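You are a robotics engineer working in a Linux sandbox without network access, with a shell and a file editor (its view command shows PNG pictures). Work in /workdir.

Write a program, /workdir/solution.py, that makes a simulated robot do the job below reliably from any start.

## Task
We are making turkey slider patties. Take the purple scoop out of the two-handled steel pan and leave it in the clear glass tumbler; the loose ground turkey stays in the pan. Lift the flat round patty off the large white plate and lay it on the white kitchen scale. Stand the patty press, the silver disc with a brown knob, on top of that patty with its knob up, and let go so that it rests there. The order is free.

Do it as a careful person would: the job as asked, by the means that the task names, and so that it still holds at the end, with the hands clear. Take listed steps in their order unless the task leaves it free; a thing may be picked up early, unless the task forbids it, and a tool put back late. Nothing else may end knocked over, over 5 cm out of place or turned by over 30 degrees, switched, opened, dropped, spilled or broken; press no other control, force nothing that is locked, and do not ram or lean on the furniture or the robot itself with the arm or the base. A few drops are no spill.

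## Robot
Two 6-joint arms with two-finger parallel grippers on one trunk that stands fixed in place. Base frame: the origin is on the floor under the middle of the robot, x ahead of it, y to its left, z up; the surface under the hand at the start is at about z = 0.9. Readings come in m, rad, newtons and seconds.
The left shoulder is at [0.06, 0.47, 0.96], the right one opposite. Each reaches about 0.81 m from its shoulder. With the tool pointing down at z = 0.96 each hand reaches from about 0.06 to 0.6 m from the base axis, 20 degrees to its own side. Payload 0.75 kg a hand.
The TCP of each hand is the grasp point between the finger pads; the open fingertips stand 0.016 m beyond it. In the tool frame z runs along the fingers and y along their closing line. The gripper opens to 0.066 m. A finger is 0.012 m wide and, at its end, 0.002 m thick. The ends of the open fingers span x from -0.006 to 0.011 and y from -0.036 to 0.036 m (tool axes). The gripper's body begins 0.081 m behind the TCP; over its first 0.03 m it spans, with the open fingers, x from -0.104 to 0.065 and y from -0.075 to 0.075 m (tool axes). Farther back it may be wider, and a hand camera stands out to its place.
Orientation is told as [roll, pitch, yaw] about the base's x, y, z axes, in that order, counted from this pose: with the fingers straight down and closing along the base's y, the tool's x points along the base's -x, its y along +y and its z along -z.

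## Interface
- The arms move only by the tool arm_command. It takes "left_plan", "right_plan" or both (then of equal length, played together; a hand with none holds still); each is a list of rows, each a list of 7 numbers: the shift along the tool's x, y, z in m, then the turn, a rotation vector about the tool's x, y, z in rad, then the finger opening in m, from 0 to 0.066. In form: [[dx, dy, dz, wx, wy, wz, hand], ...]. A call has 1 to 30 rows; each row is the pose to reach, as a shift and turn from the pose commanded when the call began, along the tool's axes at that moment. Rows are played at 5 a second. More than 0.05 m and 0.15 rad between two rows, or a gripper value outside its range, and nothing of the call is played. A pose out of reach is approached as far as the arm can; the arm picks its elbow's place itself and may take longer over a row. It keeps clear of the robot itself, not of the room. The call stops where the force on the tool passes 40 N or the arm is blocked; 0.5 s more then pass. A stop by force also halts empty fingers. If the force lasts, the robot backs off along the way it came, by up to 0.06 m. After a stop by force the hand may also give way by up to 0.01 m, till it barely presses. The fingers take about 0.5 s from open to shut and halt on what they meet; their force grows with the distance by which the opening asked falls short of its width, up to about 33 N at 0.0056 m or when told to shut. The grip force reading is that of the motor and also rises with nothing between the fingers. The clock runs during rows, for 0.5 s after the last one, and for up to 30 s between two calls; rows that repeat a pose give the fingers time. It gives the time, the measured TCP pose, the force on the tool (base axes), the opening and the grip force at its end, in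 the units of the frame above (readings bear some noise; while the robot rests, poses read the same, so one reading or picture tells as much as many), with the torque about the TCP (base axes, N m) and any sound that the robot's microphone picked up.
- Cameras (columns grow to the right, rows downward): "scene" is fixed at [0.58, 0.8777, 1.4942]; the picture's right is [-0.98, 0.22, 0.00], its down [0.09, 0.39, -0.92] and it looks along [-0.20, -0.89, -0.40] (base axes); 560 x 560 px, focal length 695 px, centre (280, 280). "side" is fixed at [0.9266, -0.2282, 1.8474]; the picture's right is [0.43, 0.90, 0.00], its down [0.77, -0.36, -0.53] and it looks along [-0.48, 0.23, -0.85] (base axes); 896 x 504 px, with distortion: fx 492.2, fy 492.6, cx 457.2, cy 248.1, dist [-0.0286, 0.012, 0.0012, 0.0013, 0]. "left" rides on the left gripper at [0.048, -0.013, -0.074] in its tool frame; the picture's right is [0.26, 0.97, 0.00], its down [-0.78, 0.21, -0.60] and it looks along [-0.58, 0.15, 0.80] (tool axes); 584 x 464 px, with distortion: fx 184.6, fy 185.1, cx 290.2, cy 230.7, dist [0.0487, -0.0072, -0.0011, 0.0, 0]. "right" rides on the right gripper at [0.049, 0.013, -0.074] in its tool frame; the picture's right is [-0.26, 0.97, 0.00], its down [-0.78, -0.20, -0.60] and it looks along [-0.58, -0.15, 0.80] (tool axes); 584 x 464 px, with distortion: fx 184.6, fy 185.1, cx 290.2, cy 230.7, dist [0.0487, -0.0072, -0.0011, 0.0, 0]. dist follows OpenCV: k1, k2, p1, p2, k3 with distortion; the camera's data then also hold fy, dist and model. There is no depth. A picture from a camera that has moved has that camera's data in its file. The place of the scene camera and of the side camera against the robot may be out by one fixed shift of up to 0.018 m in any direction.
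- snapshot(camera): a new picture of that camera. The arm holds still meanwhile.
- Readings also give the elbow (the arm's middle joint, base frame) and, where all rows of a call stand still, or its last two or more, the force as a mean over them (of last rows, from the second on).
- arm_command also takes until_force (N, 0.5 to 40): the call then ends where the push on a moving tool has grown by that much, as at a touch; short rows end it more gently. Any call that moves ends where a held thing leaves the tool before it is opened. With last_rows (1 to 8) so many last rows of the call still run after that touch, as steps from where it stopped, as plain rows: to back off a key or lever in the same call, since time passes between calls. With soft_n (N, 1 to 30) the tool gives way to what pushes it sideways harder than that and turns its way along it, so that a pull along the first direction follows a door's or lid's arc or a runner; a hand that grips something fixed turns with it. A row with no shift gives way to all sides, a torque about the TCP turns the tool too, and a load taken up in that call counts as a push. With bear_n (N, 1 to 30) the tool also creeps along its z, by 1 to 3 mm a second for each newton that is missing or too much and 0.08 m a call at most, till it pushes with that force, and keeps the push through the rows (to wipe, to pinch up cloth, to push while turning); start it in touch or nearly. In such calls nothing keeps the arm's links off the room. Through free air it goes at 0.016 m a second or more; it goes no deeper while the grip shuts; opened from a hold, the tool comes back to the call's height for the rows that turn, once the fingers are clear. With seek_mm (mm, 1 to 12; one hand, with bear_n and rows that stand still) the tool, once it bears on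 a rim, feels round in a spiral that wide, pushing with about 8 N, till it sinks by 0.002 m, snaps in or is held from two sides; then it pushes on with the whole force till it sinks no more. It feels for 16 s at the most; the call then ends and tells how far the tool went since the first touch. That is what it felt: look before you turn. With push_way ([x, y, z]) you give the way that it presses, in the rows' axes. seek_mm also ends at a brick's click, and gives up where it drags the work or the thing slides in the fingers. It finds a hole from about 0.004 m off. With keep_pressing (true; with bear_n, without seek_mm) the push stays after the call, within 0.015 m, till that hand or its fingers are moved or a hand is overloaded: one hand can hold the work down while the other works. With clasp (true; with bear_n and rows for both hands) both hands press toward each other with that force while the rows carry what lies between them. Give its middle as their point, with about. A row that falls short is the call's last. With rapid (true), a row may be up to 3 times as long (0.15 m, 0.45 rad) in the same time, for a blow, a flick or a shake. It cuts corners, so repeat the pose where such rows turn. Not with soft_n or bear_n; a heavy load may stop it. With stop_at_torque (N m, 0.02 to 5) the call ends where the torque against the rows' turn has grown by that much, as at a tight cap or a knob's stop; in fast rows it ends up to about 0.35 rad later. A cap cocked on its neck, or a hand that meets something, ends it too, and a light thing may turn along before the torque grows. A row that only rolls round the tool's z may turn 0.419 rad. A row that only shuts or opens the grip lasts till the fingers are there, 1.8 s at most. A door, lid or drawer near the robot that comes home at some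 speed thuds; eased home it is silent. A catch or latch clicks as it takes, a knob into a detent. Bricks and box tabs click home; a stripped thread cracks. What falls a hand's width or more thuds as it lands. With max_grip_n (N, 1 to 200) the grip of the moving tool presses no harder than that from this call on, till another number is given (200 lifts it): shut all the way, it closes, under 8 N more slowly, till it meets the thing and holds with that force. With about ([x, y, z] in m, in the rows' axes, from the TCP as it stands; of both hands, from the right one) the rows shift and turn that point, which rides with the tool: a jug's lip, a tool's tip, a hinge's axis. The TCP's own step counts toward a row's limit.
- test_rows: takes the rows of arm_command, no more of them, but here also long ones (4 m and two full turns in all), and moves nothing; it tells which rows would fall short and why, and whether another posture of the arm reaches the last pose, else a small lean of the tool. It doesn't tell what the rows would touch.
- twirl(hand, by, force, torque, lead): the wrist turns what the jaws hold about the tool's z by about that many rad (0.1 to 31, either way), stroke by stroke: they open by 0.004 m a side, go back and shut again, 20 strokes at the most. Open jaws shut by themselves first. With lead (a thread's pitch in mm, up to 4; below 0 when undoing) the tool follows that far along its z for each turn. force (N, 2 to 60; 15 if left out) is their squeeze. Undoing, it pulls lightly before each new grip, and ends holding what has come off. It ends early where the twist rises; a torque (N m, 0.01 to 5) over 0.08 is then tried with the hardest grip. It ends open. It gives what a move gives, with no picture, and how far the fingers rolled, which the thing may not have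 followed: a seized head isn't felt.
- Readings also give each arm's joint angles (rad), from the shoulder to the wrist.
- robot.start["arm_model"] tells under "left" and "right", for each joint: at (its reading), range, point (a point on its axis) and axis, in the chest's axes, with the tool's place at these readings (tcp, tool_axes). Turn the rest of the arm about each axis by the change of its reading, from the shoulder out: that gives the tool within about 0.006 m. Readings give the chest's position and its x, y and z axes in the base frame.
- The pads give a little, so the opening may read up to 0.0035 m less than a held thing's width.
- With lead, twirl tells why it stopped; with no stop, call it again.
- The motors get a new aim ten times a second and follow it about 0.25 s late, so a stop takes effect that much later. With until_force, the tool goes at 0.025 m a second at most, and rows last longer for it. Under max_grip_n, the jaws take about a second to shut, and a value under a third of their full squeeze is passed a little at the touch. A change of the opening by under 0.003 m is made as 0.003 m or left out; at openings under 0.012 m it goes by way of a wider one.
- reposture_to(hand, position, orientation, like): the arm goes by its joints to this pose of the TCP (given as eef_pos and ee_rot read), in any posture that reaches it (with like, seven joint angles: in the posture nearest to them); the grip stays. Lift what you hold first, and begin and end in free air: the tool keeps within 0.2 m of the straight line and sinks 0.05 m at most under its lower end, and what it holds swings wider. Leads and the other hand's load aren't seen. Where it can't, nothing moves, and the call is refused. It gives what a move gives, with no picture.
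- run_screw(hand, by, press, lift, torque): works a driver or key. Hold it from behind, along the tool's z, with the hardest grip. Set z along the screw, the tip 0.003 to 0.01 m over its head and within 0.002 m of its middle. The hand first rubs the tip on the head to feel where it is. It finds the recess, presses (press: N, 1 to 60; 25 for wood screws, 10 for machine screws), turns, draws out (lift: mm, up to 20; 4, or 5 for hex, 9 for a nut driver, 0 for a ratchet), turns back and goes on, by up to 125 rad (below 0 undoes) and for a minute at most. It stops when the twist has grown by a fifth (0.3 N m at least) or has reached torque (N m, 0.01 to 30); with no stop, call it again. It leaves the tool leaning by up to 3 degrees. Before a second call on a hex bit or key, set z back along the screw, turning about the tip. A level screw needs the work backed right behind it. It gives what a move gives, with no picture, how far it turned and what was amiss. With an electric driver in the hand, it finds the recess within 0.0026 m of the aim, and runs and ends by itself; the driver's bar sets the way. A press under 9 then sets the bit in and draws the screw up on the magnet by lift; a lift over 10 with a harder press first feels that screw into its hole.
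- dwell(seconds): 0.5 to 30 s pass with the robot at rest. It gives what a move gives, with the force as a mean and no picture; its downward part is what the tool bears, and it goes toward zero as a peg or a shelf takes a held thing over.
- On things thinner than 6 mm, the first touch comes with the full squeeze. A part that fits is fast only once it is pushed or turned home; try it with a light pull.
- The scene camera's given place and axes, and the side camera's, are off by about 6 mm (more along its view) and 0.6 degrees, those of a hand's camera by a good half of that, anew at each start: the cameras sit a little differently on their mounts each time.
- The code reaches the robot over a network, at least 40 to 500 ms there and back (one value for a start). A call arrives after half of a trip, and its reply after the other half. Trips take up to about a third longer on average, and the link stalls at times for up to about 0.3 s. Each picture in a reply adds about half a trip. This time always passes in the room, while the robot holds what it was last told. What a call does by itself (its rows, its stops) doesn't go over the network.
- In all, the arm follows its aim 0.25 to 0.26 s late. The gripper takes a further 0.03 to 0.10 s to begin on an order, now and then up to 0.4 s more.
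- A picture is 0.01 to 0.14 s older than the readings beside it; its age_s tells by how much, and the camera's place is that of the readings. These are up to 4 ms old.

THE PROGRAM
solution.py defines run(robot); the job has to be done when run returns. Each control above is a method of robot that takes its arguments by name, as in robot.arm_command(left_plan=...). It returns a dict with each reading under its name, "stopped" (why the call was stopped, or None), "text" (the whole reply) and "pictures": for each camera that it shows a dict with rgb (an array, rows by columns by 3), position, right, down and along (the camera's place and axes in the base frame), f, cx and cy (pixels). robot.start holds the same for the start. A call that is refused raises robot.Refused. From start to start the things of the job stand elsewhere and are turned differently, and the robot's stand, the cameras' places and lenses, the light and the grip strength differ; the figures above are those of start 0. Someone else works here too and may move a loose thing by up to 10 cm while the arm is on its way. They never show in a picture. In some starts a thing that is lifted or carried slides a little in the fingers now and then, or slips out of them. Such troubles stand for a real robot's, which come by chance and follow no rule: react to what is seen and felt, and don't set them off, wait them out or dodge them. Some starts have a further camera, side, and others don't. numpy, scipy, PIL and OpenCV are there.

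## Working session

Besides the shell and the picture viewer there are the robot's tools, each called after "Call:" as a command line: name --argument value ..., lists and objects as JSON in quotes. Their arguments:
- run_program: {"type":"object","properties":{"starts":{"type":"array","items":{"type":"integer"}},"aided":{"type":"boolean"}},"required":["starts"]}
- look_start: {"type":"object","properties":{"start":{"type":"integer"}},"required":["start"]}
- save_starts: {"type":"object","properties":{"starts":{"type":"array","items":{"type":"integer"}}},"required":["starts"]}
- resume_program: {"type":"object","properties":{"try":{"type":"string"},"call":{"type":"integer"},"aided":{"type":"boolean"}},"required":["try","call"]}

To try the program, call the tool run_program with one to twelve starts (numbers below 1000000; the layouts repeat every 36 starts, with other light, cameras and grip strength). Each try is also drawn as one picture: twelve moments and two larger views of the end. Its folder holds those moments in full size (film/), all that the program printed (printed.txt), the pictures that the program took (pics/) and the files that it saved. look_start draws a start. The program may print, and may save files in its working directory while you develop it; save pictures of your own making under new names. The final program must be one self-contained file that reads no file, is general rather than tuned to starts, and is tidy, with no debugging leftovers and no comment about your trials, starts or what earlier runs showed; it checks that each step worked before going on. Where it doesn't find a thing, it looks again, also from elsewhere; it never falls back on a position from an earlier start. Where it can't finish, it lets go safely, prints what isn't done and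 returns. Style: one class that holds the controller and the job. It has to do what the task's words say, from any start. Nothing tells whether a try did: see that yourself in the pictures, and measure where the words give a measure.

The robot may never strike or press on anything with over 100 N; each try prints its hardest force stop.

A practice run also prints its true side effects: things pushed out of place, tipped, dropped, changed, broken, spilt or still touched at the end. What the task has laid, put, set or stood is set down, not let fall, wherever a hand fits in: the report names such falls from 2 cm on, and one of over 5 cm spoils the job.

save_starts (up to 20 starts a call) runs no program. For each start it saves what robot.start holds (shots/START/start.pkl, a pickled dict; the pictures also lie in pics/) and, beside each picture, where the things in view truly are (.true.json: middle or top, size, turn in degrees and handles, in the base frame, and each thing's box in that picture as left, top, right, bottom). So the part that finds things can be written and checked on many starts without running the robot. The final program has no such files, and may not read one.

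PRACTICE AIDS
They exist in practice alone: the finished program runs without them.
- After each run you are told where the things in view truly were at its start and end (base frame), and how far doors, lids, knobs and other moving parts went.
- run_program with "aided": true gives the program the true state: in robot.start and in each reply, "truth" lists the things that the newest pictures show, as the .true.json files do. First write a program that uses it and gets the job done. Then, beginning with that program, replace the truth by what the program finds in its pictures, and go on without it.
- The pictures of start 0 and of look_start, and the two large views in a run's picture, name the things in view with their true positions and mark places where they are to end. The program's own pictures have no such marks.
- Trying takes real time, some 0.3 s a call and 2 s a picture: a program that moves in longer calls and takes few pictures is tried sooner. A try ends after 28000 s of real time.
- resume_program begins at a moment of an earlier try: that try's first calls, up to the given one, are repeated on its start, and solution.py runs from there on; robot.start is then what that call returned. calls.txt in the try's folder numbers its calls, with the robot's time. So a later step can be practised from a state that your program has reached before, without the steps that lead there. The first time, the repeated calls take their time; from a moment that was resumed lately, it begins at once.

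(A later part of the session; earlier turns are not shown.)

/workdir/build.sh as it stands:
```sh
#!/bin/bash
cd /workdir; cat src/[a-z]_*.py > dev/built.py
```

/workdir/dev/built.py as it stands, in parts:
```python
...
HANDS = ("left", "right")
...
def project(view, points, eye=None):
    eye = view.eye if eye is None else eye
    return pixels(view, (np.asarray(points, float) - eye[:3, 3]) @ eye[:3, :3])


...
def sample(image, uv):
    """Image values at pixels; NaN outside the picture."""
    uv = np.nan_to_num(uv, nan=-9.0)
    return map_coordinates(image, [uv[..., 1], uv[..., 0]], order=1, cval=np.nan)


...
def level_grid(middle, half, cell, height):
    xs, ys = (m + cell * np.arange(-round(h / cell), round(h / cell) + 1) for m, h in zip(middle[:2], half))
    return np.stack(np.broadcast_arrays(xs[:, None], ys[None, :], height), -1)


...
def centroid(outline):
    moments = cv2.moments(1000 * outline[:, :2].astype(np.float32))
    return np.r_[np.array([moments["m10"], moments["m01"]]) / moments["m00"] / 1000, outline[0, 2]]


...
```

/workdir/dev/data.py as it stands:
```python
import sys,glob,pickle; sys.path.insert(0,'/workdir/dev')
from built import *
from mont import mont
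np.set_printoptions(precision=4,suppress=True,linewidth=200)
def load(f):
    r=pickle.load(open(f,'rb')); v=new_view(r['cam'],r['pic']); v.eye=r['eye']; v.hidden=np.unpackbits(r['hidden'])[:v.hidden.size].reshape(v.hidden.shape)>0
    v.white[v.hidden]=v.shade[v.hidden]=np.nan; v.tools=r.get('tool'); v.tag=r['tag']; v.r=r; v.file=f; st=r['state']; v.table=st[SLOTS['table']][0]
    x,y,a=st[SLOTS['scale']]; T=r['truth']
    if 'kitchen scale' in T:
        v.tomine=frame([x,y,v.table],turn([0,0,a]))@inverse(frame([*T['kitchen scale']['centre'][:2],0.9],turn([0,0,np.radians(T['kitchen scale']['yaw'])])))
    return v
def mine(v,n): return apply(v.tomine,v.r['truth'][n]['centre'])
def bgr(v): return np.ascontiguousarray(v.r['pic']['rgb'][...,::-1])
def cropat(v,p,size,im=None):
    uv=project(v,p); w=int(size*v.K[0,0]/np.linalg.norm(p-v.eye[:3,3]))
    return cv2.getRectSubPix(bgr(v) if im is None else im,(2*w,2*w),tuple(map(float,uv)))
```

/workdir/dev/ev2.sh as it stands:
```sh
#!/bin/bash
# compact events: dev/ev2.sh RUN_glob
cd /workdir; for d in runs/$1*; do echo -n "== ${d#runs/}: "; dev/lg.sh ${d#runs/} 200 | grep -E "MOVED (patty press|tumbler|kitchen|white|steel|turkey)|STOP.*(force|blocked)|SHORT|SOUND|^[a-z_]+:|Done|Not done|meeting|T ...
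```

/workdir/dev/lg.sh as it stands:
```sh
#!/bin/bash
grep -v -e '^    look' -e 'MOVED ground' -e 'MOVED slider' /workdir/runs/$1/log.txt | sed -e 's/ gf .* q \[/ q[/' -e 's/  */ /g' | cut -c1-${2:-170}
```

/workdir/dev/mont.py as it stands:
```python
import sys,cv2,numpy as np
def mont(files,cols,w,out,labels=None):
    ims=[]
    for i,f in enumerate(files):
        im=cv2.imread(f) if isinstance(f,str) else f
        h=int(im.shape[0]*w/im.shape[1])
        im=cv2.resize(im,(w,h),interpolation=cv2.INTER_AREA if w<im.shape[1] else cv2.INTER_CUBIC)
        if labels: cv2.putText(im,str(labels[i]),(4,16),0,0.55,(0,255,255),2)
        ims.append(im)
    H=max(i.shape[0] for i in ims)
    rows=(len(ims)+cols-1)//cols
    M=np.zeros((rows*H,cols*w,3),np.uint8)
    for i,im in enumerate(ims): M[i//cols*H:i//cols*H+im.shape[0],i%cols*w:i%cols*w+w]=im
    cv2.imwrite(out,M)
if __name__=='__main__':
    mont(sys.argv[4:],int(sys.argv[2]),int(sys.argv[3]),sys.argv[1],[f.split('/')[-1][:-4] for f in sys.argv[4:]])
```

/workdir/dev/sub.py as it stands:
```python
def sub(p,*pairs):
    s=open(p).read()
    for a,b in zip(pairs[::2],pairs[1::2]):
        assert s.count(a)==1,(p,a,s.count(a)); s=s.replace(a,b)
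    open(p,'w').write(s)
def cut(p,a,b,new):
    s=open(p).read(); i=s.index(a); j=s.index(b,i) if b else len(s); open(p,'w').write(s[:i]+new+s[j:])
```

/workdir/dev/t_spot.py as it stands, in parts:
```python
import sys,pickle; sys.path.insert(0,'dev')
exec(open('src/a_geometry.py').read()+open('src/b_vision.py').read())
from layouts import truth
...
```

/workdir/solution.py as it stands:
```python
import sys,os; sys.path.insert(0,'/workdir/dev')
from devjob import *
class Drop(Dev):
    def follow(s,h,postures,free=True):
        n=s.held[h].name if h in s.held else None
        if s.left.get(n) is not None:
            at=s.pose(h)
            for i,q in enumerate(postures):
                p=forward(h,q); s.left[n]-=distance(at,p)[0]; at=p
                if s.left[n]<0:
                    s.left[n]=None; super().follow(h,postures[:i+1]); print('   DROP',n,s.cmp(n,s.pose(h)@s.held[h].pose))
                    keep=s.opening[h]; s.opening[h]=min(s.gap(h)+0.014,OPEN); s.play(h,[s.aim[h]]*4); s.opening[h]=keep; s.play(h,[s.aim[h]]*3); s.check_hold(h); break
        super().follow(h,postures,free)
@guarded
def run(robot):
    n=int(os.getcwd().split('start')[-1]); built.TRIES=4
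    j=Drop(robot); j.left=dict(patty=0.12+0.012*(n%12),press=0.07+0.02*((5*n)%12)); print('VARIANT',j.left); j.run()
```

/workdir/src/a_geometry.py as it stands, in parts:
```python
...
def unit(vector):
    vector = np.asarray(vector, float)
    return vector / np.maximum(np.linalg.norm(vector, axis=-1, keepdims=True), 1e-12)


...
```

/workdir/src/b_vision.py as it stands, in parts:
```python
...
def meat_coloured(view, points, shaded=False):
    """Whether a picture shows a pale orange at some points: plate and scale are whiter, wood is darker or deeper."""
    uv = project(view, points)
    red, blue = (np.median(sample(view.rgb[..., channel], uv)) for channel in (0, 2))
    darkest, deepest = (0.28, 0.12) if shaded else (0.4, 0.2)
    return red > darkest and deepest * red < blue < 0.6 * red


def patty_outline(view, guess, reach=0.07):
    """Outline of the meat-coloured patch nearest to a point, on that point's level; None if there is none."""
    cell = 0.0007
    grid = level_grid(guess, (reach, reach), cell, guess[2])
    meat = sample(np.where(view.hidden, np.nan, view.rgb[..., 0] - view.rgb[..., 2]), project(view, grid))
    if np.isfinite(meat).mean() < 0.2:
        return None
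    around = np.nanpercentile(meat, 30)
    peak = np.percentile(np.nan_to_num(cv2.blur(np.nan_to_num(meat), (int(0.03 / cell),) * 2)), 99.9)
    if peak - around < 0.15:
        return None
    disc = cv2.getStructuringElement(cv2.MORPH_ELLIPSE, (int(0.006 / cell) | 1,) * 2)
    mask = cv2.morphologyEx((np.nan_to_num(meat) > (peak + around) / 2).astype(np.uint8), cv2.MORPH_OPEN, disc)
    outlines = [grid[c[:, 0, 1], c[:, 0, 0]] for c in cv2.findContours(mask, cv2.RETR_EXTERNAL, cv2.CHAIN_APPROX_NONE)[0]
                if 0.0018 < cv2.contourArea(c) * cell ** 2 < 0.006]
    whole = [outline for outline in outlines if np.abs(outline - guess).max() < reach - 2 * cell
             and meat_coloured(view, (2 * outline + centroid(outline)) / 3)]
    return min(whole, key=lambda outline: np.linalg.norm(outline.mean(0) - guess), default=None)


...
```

Call:
run_program --starts '[85,89,92,104,106,119]' --aided true

```text
start 85: the program ran to its end; ended at 480 s after 230 calls; force stops 0; side effects: none; picture: runs/037_start85/film.png
truly, at the start (base frame, m): purple portion scoop middle [0.654, -0.123, 0.984], turned 45.0 degrees; tumbler middle [0.449, 0.149, 0.946], turned -65.0 degrees; turkey patty middle [0.45, -0.38, 0.915]; kitchen scale pan top [0.37, -0.112, 0.918], turned 0.0 degrees; patty press middle [0.299, 0.175, 0.937], turned -20.0 degrees; kitchen scale middle [0.37, -0.13, 0.909], turned 0.0 degrees; kitchen scale tare button middle [0.425, -0.216, 0.919], slid to -0.0 (shut 0.0, open 0.002); white patty plate middle [0.45, -0.38, 0.912], turned -90.0 degrees
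truly, at the end (base frame, m): purple portion scoop middle [0.449, 0.124, 0.976], turned 88.0 degrees; tumbler middle [0.449, 0.149, 0.946], turned -65.0 degrees; turkey patty middle [0.372, -0.116, 0.926]; kitchen scale pan top [0.37, -0.112, 0.918], turned 0.0 degrees; patty press middle [0.372, -0.117, 0.974], turned -58.0 degrees; white patty plate middle [0.45, -0.38, 0.912], turned -90.0 degrees
truly, parts that move: kitchen scale tare button slides from 0 (shut) to 2 (open) mm: -0 at the start, -0 to -0 on the way, -0 at the end

start 89: the program ran to its end; ended at 3072 s after 1414 calls; force stops 0; side effects: none; picture: runs/037_start89/film.png
truly, at the start (base frame, m): purple portion scoop middle [0.654, -0.073, 0.984], turned 45.0 degrees; tumbler middle [0.45, 0.126, 0.946], turned -53.0 degrees; turkey patty middle [0.45, -0.33, 0.915]; kitchen scale pan top [0.37, -0.062, 0.918], turned 0.0 degrees; patty press middle [0.31, 0.185, 0.937], turned 145.0 degrees; kitchen scale middle [0.37, -0.08, 0.909], turned 0.0 degrees; kitchen scale tare button middle [0.425, -0.166, 0.919], slid to -0.0 (shut 0.0, open 0.002); white patty plate middle [0.45, -0.33, 0.912], turned -90.0 degrees
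truly, at the end (base frame, m): purple portion scoop middle [0.443, 0.102, 0.976], turned 76.0 degrees; tumbler middle [0.45, 0.126, 0.946], turned -53.0 degrees; turkey patty middle [0.367, -0.213, 0.919]; kitchen scale pan top [0.37, -0.062, 0.918], turned 0.0 degrees; patty press middle [0.31, 0.185, 0.937], turned 145.0 degrees; white patty plate middle [0.45, -0.33, 0.912], turned -90.0 degrees
truly, parts that move: kitchen scale tare button slides from 0 (shut) to 2 (open) mm: -0 at the start, -0 to -0 on the way, -0 at the end

start 92: the program ran to its end; ended at 463 s after 233 calls; force stops 0; side effects: none; picture: runs/037_start92/film.png
truly, at the start (base frame, m): purple portion scoop middle [0.654, -0.123, 0.984], turned 45.0 degrees; tumbler middle [0.534, 0.174, 0.946], turned -25.0 degrees; turkey patty middle [0.45, -0.38, 0.915]; kitchen scale pan top [0.37, -0.112, 0.918], turned 0.0 degrees; patty press middle [0.299, 0.115, 0.937], turned 85.0 degrees; kitchen scale middle [0.37, -0.13, 0.909], turned 0.0 degrees; kitchen scale tare button middle [0.425, -0.216, 0.919], slid to -0.0 (shut 0.0, open 0.002); white patty plate middle [0.45, -0.38, 0.912], turned -90.0 degrees
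truly, at the end (base frame, m): purple portion scoop middle [0.528, 0.15, 0.976], turned 74.0 degrees; tumbler middle [0.534, 0.174, 0.946], turned -25.0 degrees; turkey patty middle [0.371, -0.114, 0.927]; kitchen scale pan top [0.37, -0.111, 0.918], turned 0.0 degrees; patty press middle [0.37, -0.115, 0.974], turned 83.0 degrees; white patty plate middle [0.45, -0.38, 0.912], turned -90.0 degrees
truly, parts that move: kitchen scale tare button slides from 0 (shut) to 2 (open) mm: -0 at the start, -0 to -0 on the way, -0 at the end

start 104: the program ran to its end; ended at 528 s after 263 calls; force stops 0; side effects: none; picture: runs/037_start104/film.png
truly, at the start (base frame, m): purple portion scoop middle [0.704, -0.173, 0.984], turned 45.0 degrees; tumbler middle [0.522, 0.121, 0.946], turned 63.0 degrees; turkey patty middle [0.5, -0.43, 0.915]; kitchen scale pan top [0.42, -0.162, 0.918], turned 0.0 degrees; patty press middle [0.395, 0.0, 0.937], turned -100.0 degrees; kitchen scale middle [0.42, -0.18, 0.909], turned 0.0 degrees; kitchen scale tare button middle [0.475, -0.266, 0.919], slid to -0.0 (shut 0.0, open 0.002); white patty plate middle [0.5, -0.43, 0.912], turned -90.0 degrees
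truly, at the end (base frame, m): purple portion scoop middle [0.494, 0.033, 0.976], turned 75.0 degrees; tumbler middle [0.501, 0.058, 0.946], turned 63.0 degrees; turkey patty middle [0.419, -0.16, 0.926]; kitchen scale pan top [0.42, -0.162, 0.918], turned 0.0 degrees; patty press middle [0.416, -0.159, 0.972], turned -113.0 degrees; white patty plate middle [0.5, -0.43, 0.912], turned -90.0 degrees; kitchen scale tare button middle [0.475, -0.266, 0.919], slid to -0.0 (shut 0.0, open 0.002)
truly, parts that move: kitchen scale tare button slides from 0 (shut) to 2 (open) mm: -0 at the start, -0 to -0 on the way, -0 at the end

start 106: the program ran to its end; ended at 526 s after 248 calls; force stops 0; side effects: none; picture: runs/037_start106/film.png
truly, at the start (base frame, m): purple portion scoop middle [0.704, -0.173, 0.984], turned 45.0 degrees; tumbler middle [0.513, 0.141, 0.946], turned 90.0 degrees; turkey patty middle [0.5, -0.43, 0.915]; kitchen scale pan top [0.42, -0.162, 0.918], turned 0.0 degrees; patty press middle [0.354, 0.08, 0.937], turned -81.0 degrees; kitchen scale middle [0.42, -0.18, 0.909], turned 0.0 degrees; kitchen scale tare button middle [0.475, -0.266, 0.919], slid to -0.0 (shut 0.0, open 0.002); white patty plate middle [0.5, -0.43, 0.912], turned -90.0 degrees
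truly, at the end (base frame, m): purple portion scoop middle [0.506, 0.117, 0.976], turned 74.0 degrees; tumbler middle [0.513, 0.141, 0.946], turned 90.0 degrees; turkey patty middle [0.422, -0.16, 0.926]; kitchen scale pan top [0.42, -0.162, 0.918], turned 0.0 degrees; patty press middle [0.422, -0.163, 0.972], turned -94.0 degrees; white patty plate middle [0.5, -0.43, 0.912], turned -90.0 degrees
truly, parts that move: kitchen scale tare button slides from 0 (shut) to 2 (open) mm: -0 at the start, -0 to -0 on the way, -0 at the end

start 119: the program ran to its end; ended at 518 s after 227 calls; force stops 0; side effects: none; picture: runs/037_start119/film.png
truly, at the start (base frame, m): purple portion scoop middle [0.654, -0.123, 0.984], turned 45.0 degrees; tumbler middle [0.478, 0.042, 0.946], turned -177.0 degrees; turkey patty middle [0.45, -0.38, 0.915]; kitchen scale pan top [0.37, -0.112, 0.918], turned 0.0 degrees; patty press middle [0.342, 0.181, 0.937], turned 121.0 degrees; kitchen scale middle [0.37, -0.13, 0.909], turned 0.0 degrees; kitchen scale tare button middle [0.425, -0.216, 0.919], slid to -0.0 (shut 0.0, open 0.002); white patty plate middle [0.45, -0.38, 0.912], turned -90.0 degrees
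truly, at the end (base frame, m): purple portion scoop middle [0.464, 0.022, 0.976], turned 58.0 degrees; tumbler middle [0.478, 0.042, 0.946], turned -177.0 degrees; kitchen scale pan top [0.37, -0.112, 0.918], turned 0.0 degrees; patty press middle [0.37, -0.109, 0.973], turned 81.0 degrees; white patty plate middle [0.45, -0.38, 0.912], turned -90.0 degrees
truly, parts that move: kitchen scale tare button slides from 0 (shut) to 2 (open) mm: -0 at the start, -0 to -0 on the way, -0 at the end
```

```bash
cd /workdir; dev/ev2.sh 037 700 | grep -v '^$'; dev/lg.sh 037_start89 200 | sed -n '/DROP/,$p' | head -70 | cut -c1-170; cat dev/sn2.py
```

```text
== 037_start104:  DROP patty [ .455 -.263 .989] z[-.04 -.01 1. ]|lp: patty lost r| DROP press [ .430 -.106 .997 ] z[ . -. 1.]|sp: press lost r| tumbler -> [.501 .057 .946] 0|Done.|
== 037_start106:  DROP patty [ .445 -.225 .995] z[-.05 -. 1. ]|lp: patty lost r| turkey patty -> [.422 -.16 .927] None| patty press -> [.381 .153 .938] 0| DROP press [.403 .056 .977] z[ .02 -.01 1. ]|sp: press lost r|Done.|
== 037_start119:  DROP patty [ .342 -.192 .963] z[-.04 -. 1. ]|lp: patty lost r| turkey patty -> [.371 -.11 .927] None| DROP press [.362 .002 .994] z[ .01 -.02 1. ]|sp: press lost l|Done.|
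== 037_start85:  DROP patty [ .379 -.309 .959] z[-.02 . 1. ]|lp: patty lost r| DROP press [.337 .028 .985] z[ .02 -.01 1. ]|sp: press lost r|Done.|
== 037_start89:  DROP patty [ .365 -.219 .961] z[-.03 -. 1. ]|lp: patty lost r|lp: patty is not to be seen|lp: patty is not to be seen|sp: patty is not to be seen|sp: patty is not to be seen|Not done: the patty is not on the scale; the press is not on the patty|
== 037_start92:  DROP patty [ .403 -.215 .987] z[-.04 -.01 1. ]|lp: patty lost r| DROP press [ .339 -.007 .989] z[.01 .01 1. ]|sp: press lost r|Done.|
 DROP patty [ 0.3653 -0.2197 0.9616] z[-0.03 -0. 1. ] miss [-3.2 -2. 10.9]
 holds right patty False 0.0369 [ 0.3653 -0.219 0.9619] z[-0.03 -0. 1. ] miss [-3.5 -6.6 44.7] top 21 corners [12, -1, -12, 3]
 travel r t=133.2 [ 0.3699 -0.2175 0.9631] err [ -5.2 -157.1 -2.2] [-0.3 2.4 0.7] gap 0.0369 q[ 0.69 0.15 1.7 -0.01 1.27 0.61]
lay_patty: the patty is not in the right hand
 -> None
STEP recover
 holds right patty False 0.0369 [ 0.3654 -0.2188 0.9619] z[-0.03 -0. 1. ] miss [-3.7 -6.6 44.9] top 21 corners [12, -1, -12, 3]
 grip r t=135.5 [ 0.3698 -0.2168 0.9629] gap 0.066 q[ 0.69 0.15 1.7 -0.01 1.27 0.61]
 -> None
MARK mark_03_lay_patty.pkl 65 t 138.1
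STEP lay_patty
 spot patty n=1 half 0.12 -> [ 0.4829 -0.142 0.907 ] z[0. 0. 1.] miss [113.8 70.1 -10. ] (0.2s)
 spot patty n=1 half 0.12 -> None (0.2s)
 spot patty n=8 half 0.6 -> [ 0.3681 -0.2109 0.9118] z[0. 0. 1.] miss [-0.9 0.9 -5.3] (0.4s)
 spot patty n=1 half 0.12 -> None (0.2s)
 spot patty n=10 half 0.6 -> None (2.3s)
lay_patty: the patty is not to be seen
 -> None
STEP recover
 -> None
MARK mark_04_lay_patty.pkl 118 t 246.5
STEP lay_patty
 spot patty n=1 half 0.12 -> None (0.2s)
 spot patty n=8 half 0.6 -> [ 0.3681 -0.2113 0.9115] z[0. 0. 1.] miss [-1.2 0.7 -5.3] (0.4s)
 spot patty n=1 half 0.12 -> None (0.2s)
 spot patty n=10 half 0.6 -> None (2.0s)
lay_patty: the patty is not to be seen
 -> None
STEP recover
 -> None
MARK mark_05_lay_patty.pkl 168 t 356.1
STEP lay_patty
 spot patty n=1 half 0.12 -> None (0.2s)
 spot patty n=8 half 0.6 -> [ 0.3688 -0.211 0.9115] z[0. 0. 1.] miss [-0.6 1.2 -5.3] (0.4s)
 spot patty n=1 half 0.12 -> None (0.1s)
 spot patty n=10 half 0.6 -> None (1.9s)
lay_patty: the patty is not to be seen
 -> None
STEP recover
 -> None
STEP recover
 -> None
MARK mark_06_stand_press.pkl 218 t 465.2
STEP stand_press
 spot press n=3 half 0.12 -> [0.3124 0.1857 0.9369] z[ 0.02 -0.02 1. ] miss [ 0.3 -0. 2.5] (1.0s)
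 spot patty n=1 half 0.12 -> None (0.1s)
 spot patty n=8 half 0.6 -> [ 0.3687 -0.2108 0.9113] z[0. 0. 1.] miss [-0.8 1.3 -5.2] (0.4s)
 spot patty n=1 half 0.12 -> None (0.1s)
 spot patty n=10 half 0.6 -> None (2.3s)
stand_press: the patty is not to be seen
 -> None
STEP recover
 -> None
MARK mark_07_stand_press.pkl 275 t 592.2
STEP stand_press
 spot press n=3 half 0.12 -> [0.3124 0.1857 0.9369] z[ 0.02 -0.02 1. ] miss [ 0.3 -0. 2.5] (1.3s)
 spot patty n=1 half 0.12 -> None (0.1s)
 spot patty n=8 half 0.6 -> [ 0.3687 -0.2107 0.9113] z[0. 0. 1.] miss [-0.9 1.4 -5.2] (0.4s)
 spot patty n=1 half 0.12 -> None (0.1s)
 spot patty n=10 half 0.6 -> None (2.1s)
stand_press: the patty is not to be seen
 -> None
STEP recover
 -> None
MARK mark_08_stand_press.pkl 332 t 719.7
STEP stand_press
 spot press n=3 half 0.12 -> [0.3124 0.1857 0.9369] z[ 0.02 -0.02 1. ] miss [ 0.2 -0.1 2.5] (1.2s)
 spot patty n=1 half 0.12 -> None (0.2s)
 spot patty n=8 half 0.6 -> [ 0.3686 -0.2109 0.9112] z[0. 0. 1.] miss [-1. 1.1 -5.2] (0.5s)
 spot patty n=1 half 0.12 -> None (0.1s)
from data import *
what=sys.argv[1]; size=float(sys.argv[2]); ims=[]
for a in sys.argv[3:]:
    d,ns=a.split(':')
    for n in ns.split(','):
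        v=load(glob.glob(f'runs/{d}/snap{int(n):03d}_*.pkl')[0])
        im=cropat(v,mine(v,{'press':'patty press','tumbler':'tumbler','scoop':'purple portion scoop','patty':'turkey patty'}[what]),size)
        im=cv2.resize(im,(320,320),interpolation=cv2.INTER_CUBIC); cv2.putText(im,f'{d[9:]}:{n} {v.name}',(4,16),0,0.55,(0,200,0),1); ims.append(im)
while len(ims)%4: ims.append(ims[0]*0)
cv2.imwrite('pics/sn.png',np.vstack([np.hstack(ims[i:i+4]) for i in range(0,len(ims),4)]))
```

```bash
cd /workdir; grep -nE "look [0-9]+|spot patty" runs/037_start89/log.txt | sed -n '/look 2[0-9] /,/look 48/p' | cut -c1-90 | head -40; cat dev/data.py | head -50
```

```text
40:    look 20 right []
44:    look 21 right ['plate']
47:    look 22 right ['plate']
53:    look 23 right ['plate']
59:    look 24 right ['scale', 'plate']
60:   spot patty n=1 half 0.12 -> [ 0.4829 -0.142   0.907 ] z[0. 0. 1.] miss [113.8  70.1 
61:    look 25 right ['scale', 'plate']
62:   spot patty n=1 half 0.12 -> None (0.2s)
63:    look 26 right ['plate', 'scale']
64:    look 27 right ['plate', 'scale']
65:    look 28 right ['plate', 'scale']
66:    look 29 left ['plate', 'scale']
67:    look 30 left ['scale']
68:    look 31 left ['plate', 'scale']
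69:    look 32 scene ['scale', 'plate']
70:    look 33 side ['scale', 'plate']
71:   spot patty n=8 half 0.6 -> [ 0.3681 -0.2109  0.9118] z[0. 0. 1.] miss [-0.9  0.9 -5.
72:    look 34 right ['scale', 'plate']
73:   spot patty n=1 half 0.12 -> None (0.2s)
74:    look 35 right ['scale', 'plate']
75:    look 36 right ['scale', 'plate']
76:    look 37 right ['plate', 'scale']
77:    look 38 right ['plate', 'scale']
78:    look 39 left ['plate', 'scale']
79:    look 40 left ['plate', 'scale']
80:    look 41 left ['scale']
81:    look 42 left ['scale', 'plate']
82:    look 43 scene ['scale', 'plate']
83:    look 44 side ['scale', 'plate']
84:   spot patty n=10 half 0.6 -> None (2.3s)
91:    look 45 right ['scale', 'plate']
92:   spot patty n=1 half 0.12 -> None (0.2s)
93:    look 46 right ['scale', 'plate']
94:    look 47 right ['scale', 'plate']
95:    look 48 right ['scale', 'plate']
import sys,glob,pickle; sys.path.insert(0,'/workdir/dev')
from built import *
from mont import mont
np.set_printoptions(precision=4,suppress=True,linewidth=200)
def load(f):
    r=pickle.load(open(f,'rb')); v=new_view(r['cam'],r['pic']); v.eye=r['eye']; v.hidden=np.unpackbits(r['hidden'])[:v.hidden.size].reshape(v.hidden.shape)>0
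    v.white[v.hidden]=v.shade[v.hidden]=np.nan; v.tools=r.get('tool'); v.tag=r['tag']; v.r=r; v.file=f; st=r['state']; v.table=st[SLOTS['table']][0]
    x,y,a=st[SLOTS['scale']]; T=r['truth']
    if 'kitchen scale' in T:
        v.tomine=frame([x,y,v.table],turn([0,0,a]))@inverse(frame([*T['kitchen scale']['centre'][:2],0.9],turn([0,0,np.radians(T['kitchen scale']['yaw'])])))
    return v
def mine(v,n): return apply(v.tomine,v.r['truth'][n]['centre'])
def bgr(v): return np.ascontiguousarray(v.r['pic']['rgb'][...,::-1])
def cropat(v,p,size,im=None):
    uv=project(v,p); w=int(size*v.K[0,0]/np.linalg.norm(p-v.eye[:3,3]))
    return cv2.getRectSubPix(bgr(v) if im is None else im,(2*w,2*w),tuple(map(float,uv)))
```

```bash
cd /workdir; PYTHONPATH=$PYTHONPATH:dev python dev/sn2.py patty 0.11 037_start89:24,26,27,34,35,36,43,44
```

```text
(no output)
```

View /workdir/pics/sn.png

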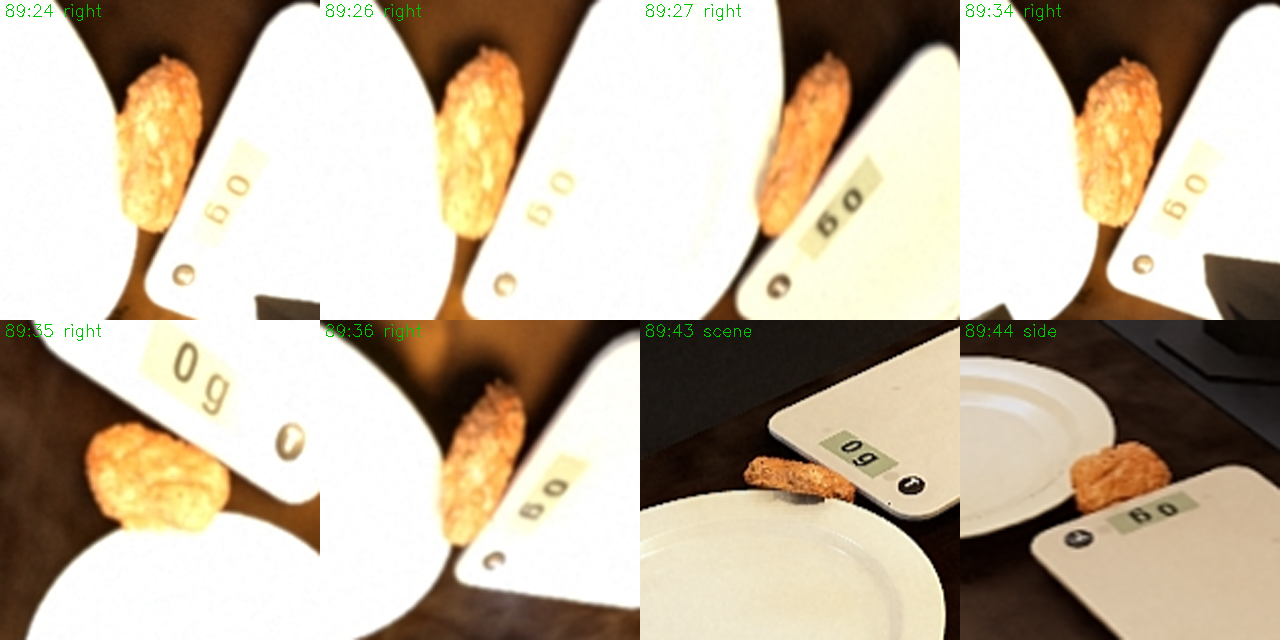

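```bash
cd /workdir; cat > dev/t_po.py <<'E'
from data import *
import built
def dbg(view,guess,reach=0.07):
    cell=0.0007; grid=level_grid(guess,(reach,reach),cell,guess[2])
    meat=sample(np.where(view.hidden,np.nan,view.rgb[...,0]-view.rgb[...,2]),project(view,grid))
    around=np.nanpercentile(meat,30); peak=np.percentile(np.nan_to_num(cv2.blur(np.nan_to_num(meat),(int(0.03/cell),)*2)),99.9)
    disc=cv2.getStructuringElement(cv2.MORPH_ELLIPSE,(int(0.006/cell)|1,)*2)
    mask=cv2.morphologyEx((np.nan_to_num(meat)>(peak+around)/2).astype(np.uint8),cv2.MORPH_OPEN,disc)
    print(' around %.2f peak %.2f'%(around,peak),end=' ')
    for c in cv2.findContours(mask,cv2.RETR_EXTERNAL,cv2.CHAIN_APPROX_NONE)[0]:
        a=cv2.contourArea(c)*cell**2
        if a>5e-4:
            o=grid[c[:,0,1],c[:,0,0]]; uv=project(view,(2*o+centroid(o))/3)
            print('| area %.4f'%a,centroid(o)[:2].round(3),'ext %.3f'%np.abs(o-guess).max(),'rgb',np.round([np.median(sample(view.rgb[...,k],uv)) for k in range(3)],2),end=' ')
    print()
    return np.hstack([np.nan_to_num(np.stack([sample(view.rgb[...,k],project(view,grid)) for k in (2,1,0)],-1))*255,np.dstack([mask*255]*3)]).astype(np.uint8)
ims=[]
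for n,g in ((24,None),(34,None),(26,None),(35,None),(24,[0.483,-0.142,0.91]),(25,[0.483,-0.142,0.91])):
    v=load(glob.glob(f'runs/037_start89/snap{n:03d}_*.pkl')[0]); print(n,end=' ')
    ims.append(dbg(v,np.array(g) if g else mine(v,'turkey patty')))
cv2.imwrite('pics/sn.png',np.vstack([np.hstack(ims[:3]),np.hstack(ims[3:])]))
E
PYTHONPATH=$PYTHONPATH:dev python dev/t_po.py
```

```text
24  around 0.00 peak 0.59 | area 0.0035 [ 0.371 -0.212] ext 0.070 rgb [0.99 0.77 0.38] 
34  around 0.00 peak 0.63 | area 0.0033 [ 0.372 -0.212] ext 0.070 rgb [0.99 0.76 0.39] 
26  around 0.00 peak 0.58 | area 0.0054 [ 0.351 -0.221] ext 0.070 rgb [0.97 0.64 0.32] 
35  around 0.00 peak 0.60 | area 0.0034 [ 0.373 -0.212] ext 0.070 rgb [0.99 0.84 0.45] 
24  around 0.24 peak 0.53 | area 0.0045 [ 0.481 -0.143] ext 0.057 rgb [0.59 0.34 0.14] 
25  around 0.16 peak 0.58 | area 0.0068 [ 0.502 -0.112] ext 0.070 rgb [0.66 0.38 0.13] 
```

View /workdir/pics/sn.png

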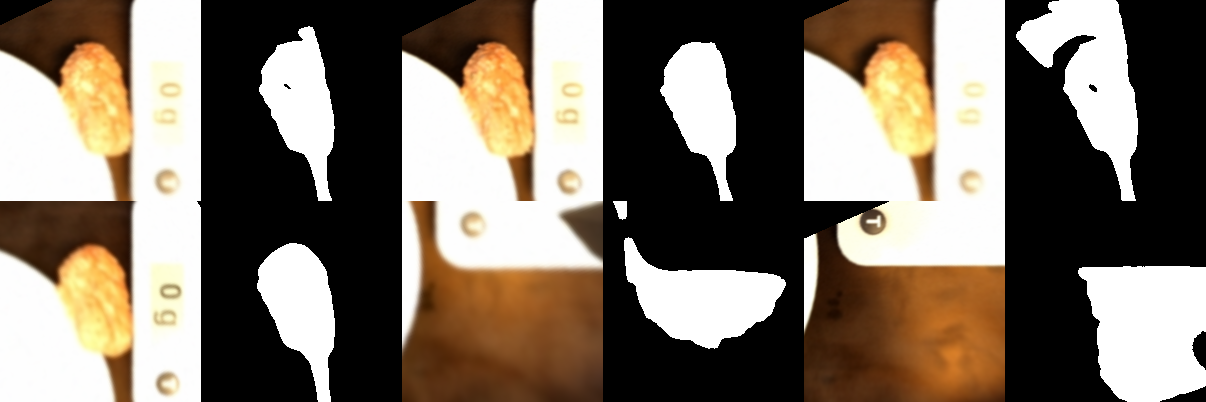

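```bash
cd /workdir; cat > dev/mk_po.py <<'E'
from data import *
import os
rng=np.random.default_rng(0); P=[];N=[]
def patch(v,g):
    grid=level_grid(g,(0.07,0.07),0.0007,g[2]); uv=project(v,grid)
    return np.stack([sample(np.where(v.hidden,np.nan,v.rgb[...,k]),uv) for k in range(3)],-1).astype(np.float16)
for d in sorted(glob.glob('runs/03[0-7]_*')):
    seen={}
    for f in sorted(glob.glob(d+'/snap*_*.pkl')):
        if not any(t in f for t in('lay_patty','stand_press','begin')): continue
        if 'begin' in f and rng.random()>0.15: continue
        if int(os.path.basename(f)[4:7])>110: break
        r=pickle.load(open(f,'rb')); T=r['truth']
        if r['held'] or 'turkey patty' not in T or 'kitchen scale' not in T or 'patty press' not in T: continue
        c=np.array(T['turkey patty']['centre'])
        if np.linalg.norm(c[:2]-T['patty press']['centre'][:2])<0.09: continue
        k=np.array(T['kitchen scale']['centre']); where='scale' if (np.abs(c-k)[:2]<(0.06,0.085)).all() else 'plate' if np.linalg.norm((c-k-[.08,-.25,0])[:2])<0.085 else 'table'
        near=r['cam'] in HANDS and np.linalg.norm(r['eye'][:3,3]-c)<0.3
        key=(where,near); seen[key]=seen.get(key,0)+1
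        if seen[key]>(12 if where=='table' else 2): continue
        v=load(f); g=mine(v,'turkey patty'); p=patch(v,g)
        if np.isfinite(p[50:-50,50:-50]).mean()>0.97: P.append((f,where,near,p))
        if near:
            for _ in range(3):
                w=g+np.r_[rng.uniform(-0.16,0.16,2),0]
                if np.abs(w-g).max()>0.1: N.append((f,patch(v,w)))
pickle.dump((P,N),open('dev/po.pkl','wb')); print(len(P),len(N))
E
time PYTHONPATH=$PYTHONPATH:dev python dev/mk_po.py
cat > dev/t_po2.py <<'E'
from data import *
P,N=pickle.load(open('dev/po.pkl','rb')); cell=0.0007
def find(rgb,share,dark=0.4,deep=0.2):
    rgb=rgb.astype(np.float32); red=np.nan_to_num(rgb[...,0]); meat=rgb[...,0]-rgb[...,2]
    if np.isfinite(meat).mean()<0.2: return None
    around=np.nanpercentile(meat,30); meat=np.nan_to_num(meat); bl=cv2.blur(meat,(int(0.03/cell),)*2); peak=np.percentile(bl,99.9)
    if peak-around<0.15: return None
    m=meat>(peak+around)/2
    if share: m&=red>share*np.percentile(red[m],90)
    disc=cv2.getStructuringElement(cv2.MORPH_ELLIPSE,(int(0.006/cell)|1,)*2)
    m=cv2.morphologyEx(m.astype(np.uint8),cv2.MORPH_OPEN,disc); best=None
    for c in cv2.findContours(m,cv2.RETR_EXTERNAL,cv2.CHAIN_APPROX_NONE)[0]:
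        a=cv2.contourArea(c)*cell**2; c=c[:,0]
        if 0.0015<a<0.006 and np.abs(c-100).max()<98:
            M=cv2.moments(c); ce=np.array([M['m10'],M['m01']])/M['m00']; q=((2*c+ce)/3).astype(int); col=np.nanmedian(rgb[q[:,1],q[:,0]],0)
            if col[0]>dark and deep*col[0]<col[2]<0.6*col[0]:
                sol=cv2.contourArea(c)/cv2.contourArea(cv2.convexHull(c))
                # step in brightness or colour across the outline
                qi=np.clip(c+7*unit(ce-c),0,200).astype(int); qo=np.clip(c-7*unit(ce-c),0,200).astype(int)
                step=np.nanpercentile(np.abs(rgb[qi[:,1],qi[:,0]]-rgb[qo[:,1],qo[:,0]]).max(1),25)
                r=(np.linalg.norm(ce-100)*0.7,a*1e4,col,sol,step)
                if best is None or r[0]<best[0]: best=r
    return best
if __name__=='__main__':
  for share in (0,0.5,0.6,0.7):
    print('share',share)
    for key in [(w,n) for w in('plate','scale','table') for n in(True,False)]:
        R=[find(p,share) for f,w,n,p in P if (w,n)==key]; F=[r for r in R if r]
        if F: print('  ',key,len(F),'/',len(R),'err',np.percentile([r[0] for r in F],[50,90,100]).round(1),'area',np.percentile([r[1] for r in F],[0,50,100]).round(0),'sol %.2f step %.2f'%(min(r[3] for r in F),min(r[4] for r in F)),'red %.2f b/r %.2f'%(min(r[2][0] for r in F),min(r[2][2]/r[2][0] for r in F)))
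    F=[r for r in (find(p,share) for f,p in N) if r]; print('   false',len(F),'/',len(N),[(r[2].round(2),round(r[3],2),round(float(r[4]),2)) for r in F][:6])
E
PYTHONPATH=$PYTHONPATH:dev python dev/t_po2.py
```

```text
554 728
share 0
   ('plate', True) 143 / 143 err [0.7 1.4 2.7] area [33. 35. 37.] sol 0.96 step 0.27 red 0.79 b/r 0.28
   ('plate', False) 68 / 69 err [1.8 3.9 7.2] area [35. 39. 49.] sol 0.98 step 0.18 red 0.86 b/r 0.31
   ('scale', True) 125 / 125 err [0.9 2.2 5.8] area [19. 32. 35.] sol 0.88 step 0.22 red 0.73 b/r 0.26
   ('scale', False) 82 / 83 err [2.1 5.2 6.1] area [40. 44. 53.] sol 0.87 step 0.11 red 0.50 b/r 0.27
   ('table', True) 91 / 104 err [2.6 4.4 9.4] area [19. 29. 34.] sol 0.92 step 0.21 red 0.71 b/r 0.24
   ('table', False) 21 / 30 err [2.5 7.5 7.9] area [21. 40. 53.] sol 0.93 step 0.09 red 0.73 b/r 0.23
   false 2 / 728 [(array([0.48, 0.3 , 0.18], dtype=float32), 0.95, 0.03), (array([0.58, 0.41, 0.24], dtype=float32), 0.85, 0.31)]
share 0.5
   ('plate', True) 143 / 143 err [0.7 1.4 2.7] area [33. 35. 37.] sol 0.96 step 0.27 red 0.79 b/r 0.28
   ('plate', False) 68 / 69 err [1.8 3.9 7.2] area [35. 39. 49.] sol 0.98 step 0.18 red 0.86 b/r 0.31
   ('scale', True) 125 / 125 err [0.9 2.2 5.8] area [19. 32. 35.] sol 0.88 step 0.22 red 0.73 b/r 0.26
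   ('scale', False) 82 / 83 err [2.1 5.2 6.1] area [40. 44. 53.] sol 0.87 step 0.11 red 0.50 b/r 0.27
   ('table', True) 104 / 104 err [2.3 4.1 9.4] area [18. 28. 34.] sol 0.92 step 0.21 red 0.71 b/r 0.24
   ('table', False) 30 / 30 err [1.7 7.4 7.9] area [21. 31. 53.] sol 0.94 step 0.09 red 0.73 b/r 0.23
   false 2 / 728 [(array([0.48, 0.3 , 0.18], dtype=float32), 0.95, 0.03), (array([0.57, 0.4 , 0.24], dtype=float32), 0.79, 0.21)]
share 0.6
   ('plate', True) 143 / 143 err [0.7 1.4 2.7] area [33. 35. 37.] sol 0.96 step 0.27 red 0.79 b/r 0.28
   ('plate', False) 68 / 69 err [1.8 3.9 7.2] area [35. 39. 49.] sol 0.98 step 0.18 red 0.86 b/r 0.31
   ('scale', True) 125 / 125 err [0.9 2.2 5.8] area [18. 32. 35.] sol 0.88 step 0.22 red 0.73 b/r 0.26
   ('scale', False) 82 / 83 err [2.2 5.3 6.1] area [38. 43. 53.] sol 0.86 step 0.08 red 0.50 b/r 0.27
   ('table', True) 104 / 104 err [2.4 4.1 9.3] area [17. 28. 34.] sol 0.92 step 0.21 red 0.70 b/r 0.24
   ('table', False) 30 / 30 err [2.2 7.3 7.8] area [21. 30. 53.] sol 0.87 step 0.08 red 0.72 b/r 0.23
   false 1 / 728 [(array([0.48, 0.3 , 0.18], dtype=float32), 0.95, 0.03)]
share 0.7
   ('plate', True) 143 / 143 err [0.7 1.4 2.7] area [33. 35. 37.] sol 0.96 step 0.26 red 0.79 b/r 0.28
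   ('plate', False) 68 / 69 err [1.8 3.8 7.2] area [35. 39. 49.] sol 0.97 step 0.18 red 0.86 b/r 0.31
   ('scale', True) 125 / 125 err [0.9 2.3 5.8] area [18. 32. 35.] sol 0.88 step 0.22 red 0.73 b/r 0.26
   ('scale', False) 82 / 83 err [3.7 5.6 8. ] area [32. 40. 51.] sol 0.77 step 0.06 red 0.49 b/r 0.26
   ('table', True) 102 / 104 err [2.5 4.6 9.1] area [17. 28. 34.] sol 0.91 step 0.22 red 0.73 b/r 0.24
   ('table', False) 30 / 30 err [3.1 7.  7.6] area [19. 29. 48.] sol 0.80 step 0.08 red 0.73 b/r 0.22
   false 2 / 728 [(array([0.48, 0.3 , 0.18], dtype=float32), 0.93, 0.02), (array([0.45, 0.32, 0.23], dtype=float32), 0.9, 0.04)]
real	0m22.045s
user	0m15.200s
sys	0m2.125s
```

```bash
cd /workdir; cat > /tmp/ed.py <<'E'
import sys; sys.path.insert(0,'dev')
from sub import *
sub('src/b_vision.py',
'(0.28, 0.12) if shaded else (0.4, 0.2)','(0.28, 0.12) if shaded else (0.52, 0.2)',
'''    meat = sample(np.where(view.hidden, np.nan, view.rgb[..., 0] - view.rgb[..., 2]), project(view, grid))
''','''    red, blue = (sample(np.where(view.hidden, np.nan, view.rgb[..., channel]), project(view, grid)) for channel in (0, 2))
    meat = red - blue
''',
'''    mask = cv2.morphologyEx((np.nan_to_num(meat) > (peak + around) / 2).astype(np.uint8), cv2.MORPH_OPEN, disc)
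''','''    mask = meat > (peak + around) / 2
    mask &= red > 0.6 * np.percentile(red[mask], 90)
    mask = cv2.morphologyEx(mask.astype(np.uint8), cv2.MORPH_OPEN, disc)
''',
'0.0018 < cv2.contourArea','0.0015 < cv2.contourArea',
'''    if peak - around < 0.15:
''','''    if peak - max(around, 0) < 0.15:
''')
E
python /tmp/ed.py; ./build.sh; cat > dev/sol_res.py <<'E'
import sys; sys.path.insert(0,'/workdir/dev')
from devjob import *
class Res(Dev):
    def begin(s): return True
@guarded
def run(robot):
    built.TRIES=4
    Res(robot,resume='037_start89/mark_03_lay_patty.pkl').run()
E
cp dev/sol_res.py solution.py
```

```text
(no output)
```

Call:
resume_program --try "037_start89" --call 65 --aided true

```text
start 89: the program ran to its end; ended at 429 s after 162 calls; force stops 0; side effects: none; picture: runs/038_start89/film.png
truly, at the start (base frame, m): purple portion scoop middle [0.654, -0.073, 0.984], turned 45.0 degrees; tumbler middle [0.45, 0.126, 0.946], turned -53.0 degrees; turkey patty middle [0.45, -0.33, 0.915]; kitchen scale pan top [0.37, -0.062, 0.918], turned 0.0 degrees; patty press middle [0.31, 0.185, 0.937], turned 145.0 degrees; kitchen scale middle [0.37, -0.08, 0.909], turned 0.0 degrees; kitchen scale tare button middle [0.425, -0.166, 0.919], slid to -0.0 (shut 0.0, open 0.002); white patty plate middle [0.45, -0.33, 0.912], turned -90.0 degrees
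truly, at the end (base frame, m): purple portion scoop middle [0.444, 0.102, 0.976], turned 76.0 degrees; tumbler middle [0.45, 0.126, 0.946], turned -53.0 degrees; turkey patty middle [0.342, -0.064, 0.928]; kitchen scale pan top [0.37, -0.062, 0.918], turned 0.0 degrees; patty press middle [0.341, -0.062, 0.976], turned 132.0 degrees; white patty plate middle [0.45, -0.33, 0.912], turned -90.0 degrees
truly, parts that move: kitchen scale tare button slides from 0 (shut) to 2 (open) mm: -0 at the start, -0 to -0 on the way, -0 at the end
```

```bash
cd /workdir; dev/lg.sh 038_start89 200 | grep -v "^    look" | head -48 | cut -c1-150; ls runs/038_start89/film | head -20
```

```text
MARK mark_04_begin.pkl 65 t 138.1
STEP begin
 -> True
MARK mark_05_lay_patty.pkl 65 t 138.1
STEP lay_patty
 spot patty n=1 half 0.12 -> [ 0.3697 -0.2136 0.914 ] z[0. 0. 1.] miss [ 0.6 -1.6 -2.9] (0.0s)
 spot patty n=1 half 0.12 -> [ 0.3701 -0.2133 0.914 ] z[0. 0. 1.] miss [ 0.9 -1.5 -3. ] (0.0s)
 grip r t=145.0 [ 0.3762 -0.2275 1.0516] gap 0.066 q[ 0.64 -0.01 1.61 0.02 1.34 -0.01]
 travel r t=148.2 [ 0.369 -0.2101 0.9921] err [0.1 0.5 1.1] [-0.2 -0.1 -0.1] gap 0.066 q[ 0.7 0.16 1.59 0.01 1.4 -1.25]
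 travel r t=149.5 [ 0.3697 -0.209 0.9904] err [ 0.5 0.8 -0.7] [ 0.2 0. -0.2] gap 0.066 q[ 0.69 0.16 1.59 0.01 1.39 -1.25]
 glide r t=151.3 [ 0.3703 -0.2093 0.9612] err [0.9 0.4 1. ] [ 0.2 0. -0.1] gap 0.066 q[ 0.69 0.19 1.66 0.01 1.3 -1.26]
 glide r t=153.1 [ 0.3688 -0.2098 0.9402] err [-0.4 0.2 0. ] [-0.2 -0.1 0.2] gap 0.066 q[ 0.7 0.2 1.7 0.01 1.24 -1.26]
 glide r t=155.3 [ 0.3704 -0.2099 0.9217] err [1.2 0.1 5.6] [ 0.1 -0.6 0.2] gap 0.0656 q[ 0.69 0.22 1.74 0. 1.17 -1.26]
 STOP stopped in row 2 (right hand): the held thing left the tool; the commanded pose is now the [array([-0.35, -0.47, 1.54, -0.02, 1.86, -0.03]), arr
 holds right patty True 0.0372 [ 0.3692 -0.2144 0.9215] z[0. 0. 1.] miss [ 0.2 -4.6 7.8] top 29 corners [17, -16, -12, 7]
 grip r t=161.2 [ 0.3702 -0.2111 0.9193] gap 0.0372 q[ 0.69 0.23 1.75 0.01 1.16 -1.26]
 holds right patty True 0.0372 [ 0.3696 -0.2143 0.9217] z[ 0. -0. 1.] miss [ 0.5 -4.6 8.2] top 30 corners [18, -16, -12, 7]
 glide r t=162.9 [ 0.3704 -0.2103 0.927 ] err [ 1.2 -0.3 -1.2] [ 0. -0.2 -0.1] gap 0.0367 q[ 0.69 0.22 1.73 0.01 1.19 -1.25]
 glide r t=165.0 [ 0.37 -0.2103 0.9567] err [ 0.8 -0.3 0.5] [-0. -0.2 0.2] gap 0.0366 q[ 0.69 0.19 1.67 0.01 1.29 -1.26]
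 holds right patty False 0.0366 [ 0.3692 -0.2134 0.9592] z[0.01 0. 1. ] miss [ 3.1 0.3 39.5] top 29 corners [4, 8, 0, 7]
lay_patty: the patty is not in the right hand
 -> None
STEP recover
 holds right patty False 0.0366 [ 0.3692 -0.2134 0.9592] z[0.01 0. 1. ] miss [ 3.2 0.3 39.5] top 29 corners [3, 8, 0, 6]
 grip r t=166.8 [ 0.37 -0.2103 0.9578] gap 0.0655 q[ 0.69 0.19 1.67 0.01 1.29 -1.26]
 -> None
MARK mark_06_lay_patty.pkl 90 t 169.4
STEP lay_patty
 spot patty n=1 half 0.12 -> [ 0.3706 -0.2094 0.914 ] z[0. 0. 1.] miss [ 4.6 4.3 -4.7] (0.0s)
 spot patty n=1 half 0.12 -> [ 0.3703 -0.2059 0.916 ] z[0. 0. 1.] miss [ 4.3 7.7 -2.7] (0.0s)
 grip r t=177.7 [ 0.3765 -0.2212 1.0516] gap 0.0655 q[0.66 0. 1.6 0.02 1.34 0. ]
 travel r t=180.7 [ 0.3708 -0.2037 0.9915] err [ 1.2 -0.7 0.7] [-0.1 -0.1 -0.3] gap 0.0655 q[ 0.7 0.18 1.56 0.01 1.4 -1.05]
 travel r t=181.9 [ 0.3675 -0.1996 0.9913] err [0.1 0.7 0.5] [-0. 0. 0.] gap 0.0655 q[ 0.72 0.18 1.56 0.01 1.4 -0.95]
 glide r t=183.7 [ 0.3676 -0.1993 0.9602] err [-0. 1.4 0.5] [ 0.1 -0. -0.2] gap 0.0655 q[ 0.72 0.2 1.64 0.01 1.3 -0.95]
 glide r t=185.5 [ 0.3682 -0.2023 0.9394] err [ 0.4 -0.8 -0.3] [ 0.1 -0.2 0.3] gap 0.0655 q[ 0.71 0.21 1.69 0.01 1.24 -0.97]
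 glide r t=187.6 [ 0.3681 -0.2019 0.9169] err [ 0.3 -0.4 1.2] [-0.1 -0.1 -0.4] gap 0.0655 q[ 0.71 0.24 1.73 0.01 1.17 -0.96]
 grip r t=190.2 [ 0.3674 -0.2023 0.9139] gap 0.0377 q[ 0.71 0.25 1.73 0.01 1.16 -0.96]
 holds right patty True 0.0377 [ 0.3682 -0.2048 0.9232] z[-0. 0. 1.] miss [4.2 9.7 4.4] top 29 corners [3, 9, -1, -2]
 glide r t=192.1 [ 0.3674 -0.201 0.9273] err [-0.4 0.6 -0.5] [-0.1 -0.3 0.1] gap 0.0371 q[ 0.72 0.23 1.71 0.01 1.2 -0.96]
 glide r t=194.1 [ 0.3671 -0.2019 0.9556] err [-0.7 -0.3 -0.2] [-0.1 -0.3 0.2] gap 0.0371 q[ 0.72 0.2 1.66 0.01 1.29 -0.96]
 holds right patty True 0.0371 [ 0.3678 -0.2043 0.9648] z[-0. -0. 1.] miss [ 5.8 10.2 17. ] top 29 corners [10, 12, -8, 0]
 travel r t=196.8 [ 0.372 -0.0585 0.9628] err [ 1. -0.6 -1.5] [ 0.1 0.2 -0.1] gap 0.0371 q[ 0.89 0.54 1.1 0.07 1.45 -0.79]
 holds right patty True 0.0371 [ 0.3729 -0.0618 0.9718] z[ 0.02 -0.08 1. ] miss [ 6.1 9.7 17.9] top 29 corners [11, 15, -11, -4]
 glide r t=198.1 [ 0.3711 -0.0584 0.9548] err [ 0. -0.4 -1.5] [-0. 0.3 -0.1] gap 0.0371 q[ 0.9 0.54 1.12 0.07 1.43 -0.79]
 set_down goal [ 0.3711 -0.058 0.9363]
 MOVED turkey patty [0.364, -0.069, 0.938] -> [0.357, -0.058, 0.934] None call 114 tools [array([0.27, 0.55, 1.2 ]), array([ 0.37, -0.06, 0.94])]
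 grip r t=201.9 [ 0.3698 -0.0575 0.9371] gap 0.066 q[ 0.9 0.55 1.17 0.07 1.37 -0.8 ]
 MOVED turkey patty [0.357, -0.058, 0.934] -> [0.344, -0.065, 0.933] None call 115 tools [array([0.27, 0.55, 1.2 ]), array([ 0.37, -0.06, 0.99])]
00_0s.png
01_27s.png
02_49s.png
03_83s.png
04_118s.png
05_149s.png
06_181s.png
07_228s.png
08_278s.png
09_322s.png
10_381s.png
11_429s.png
```

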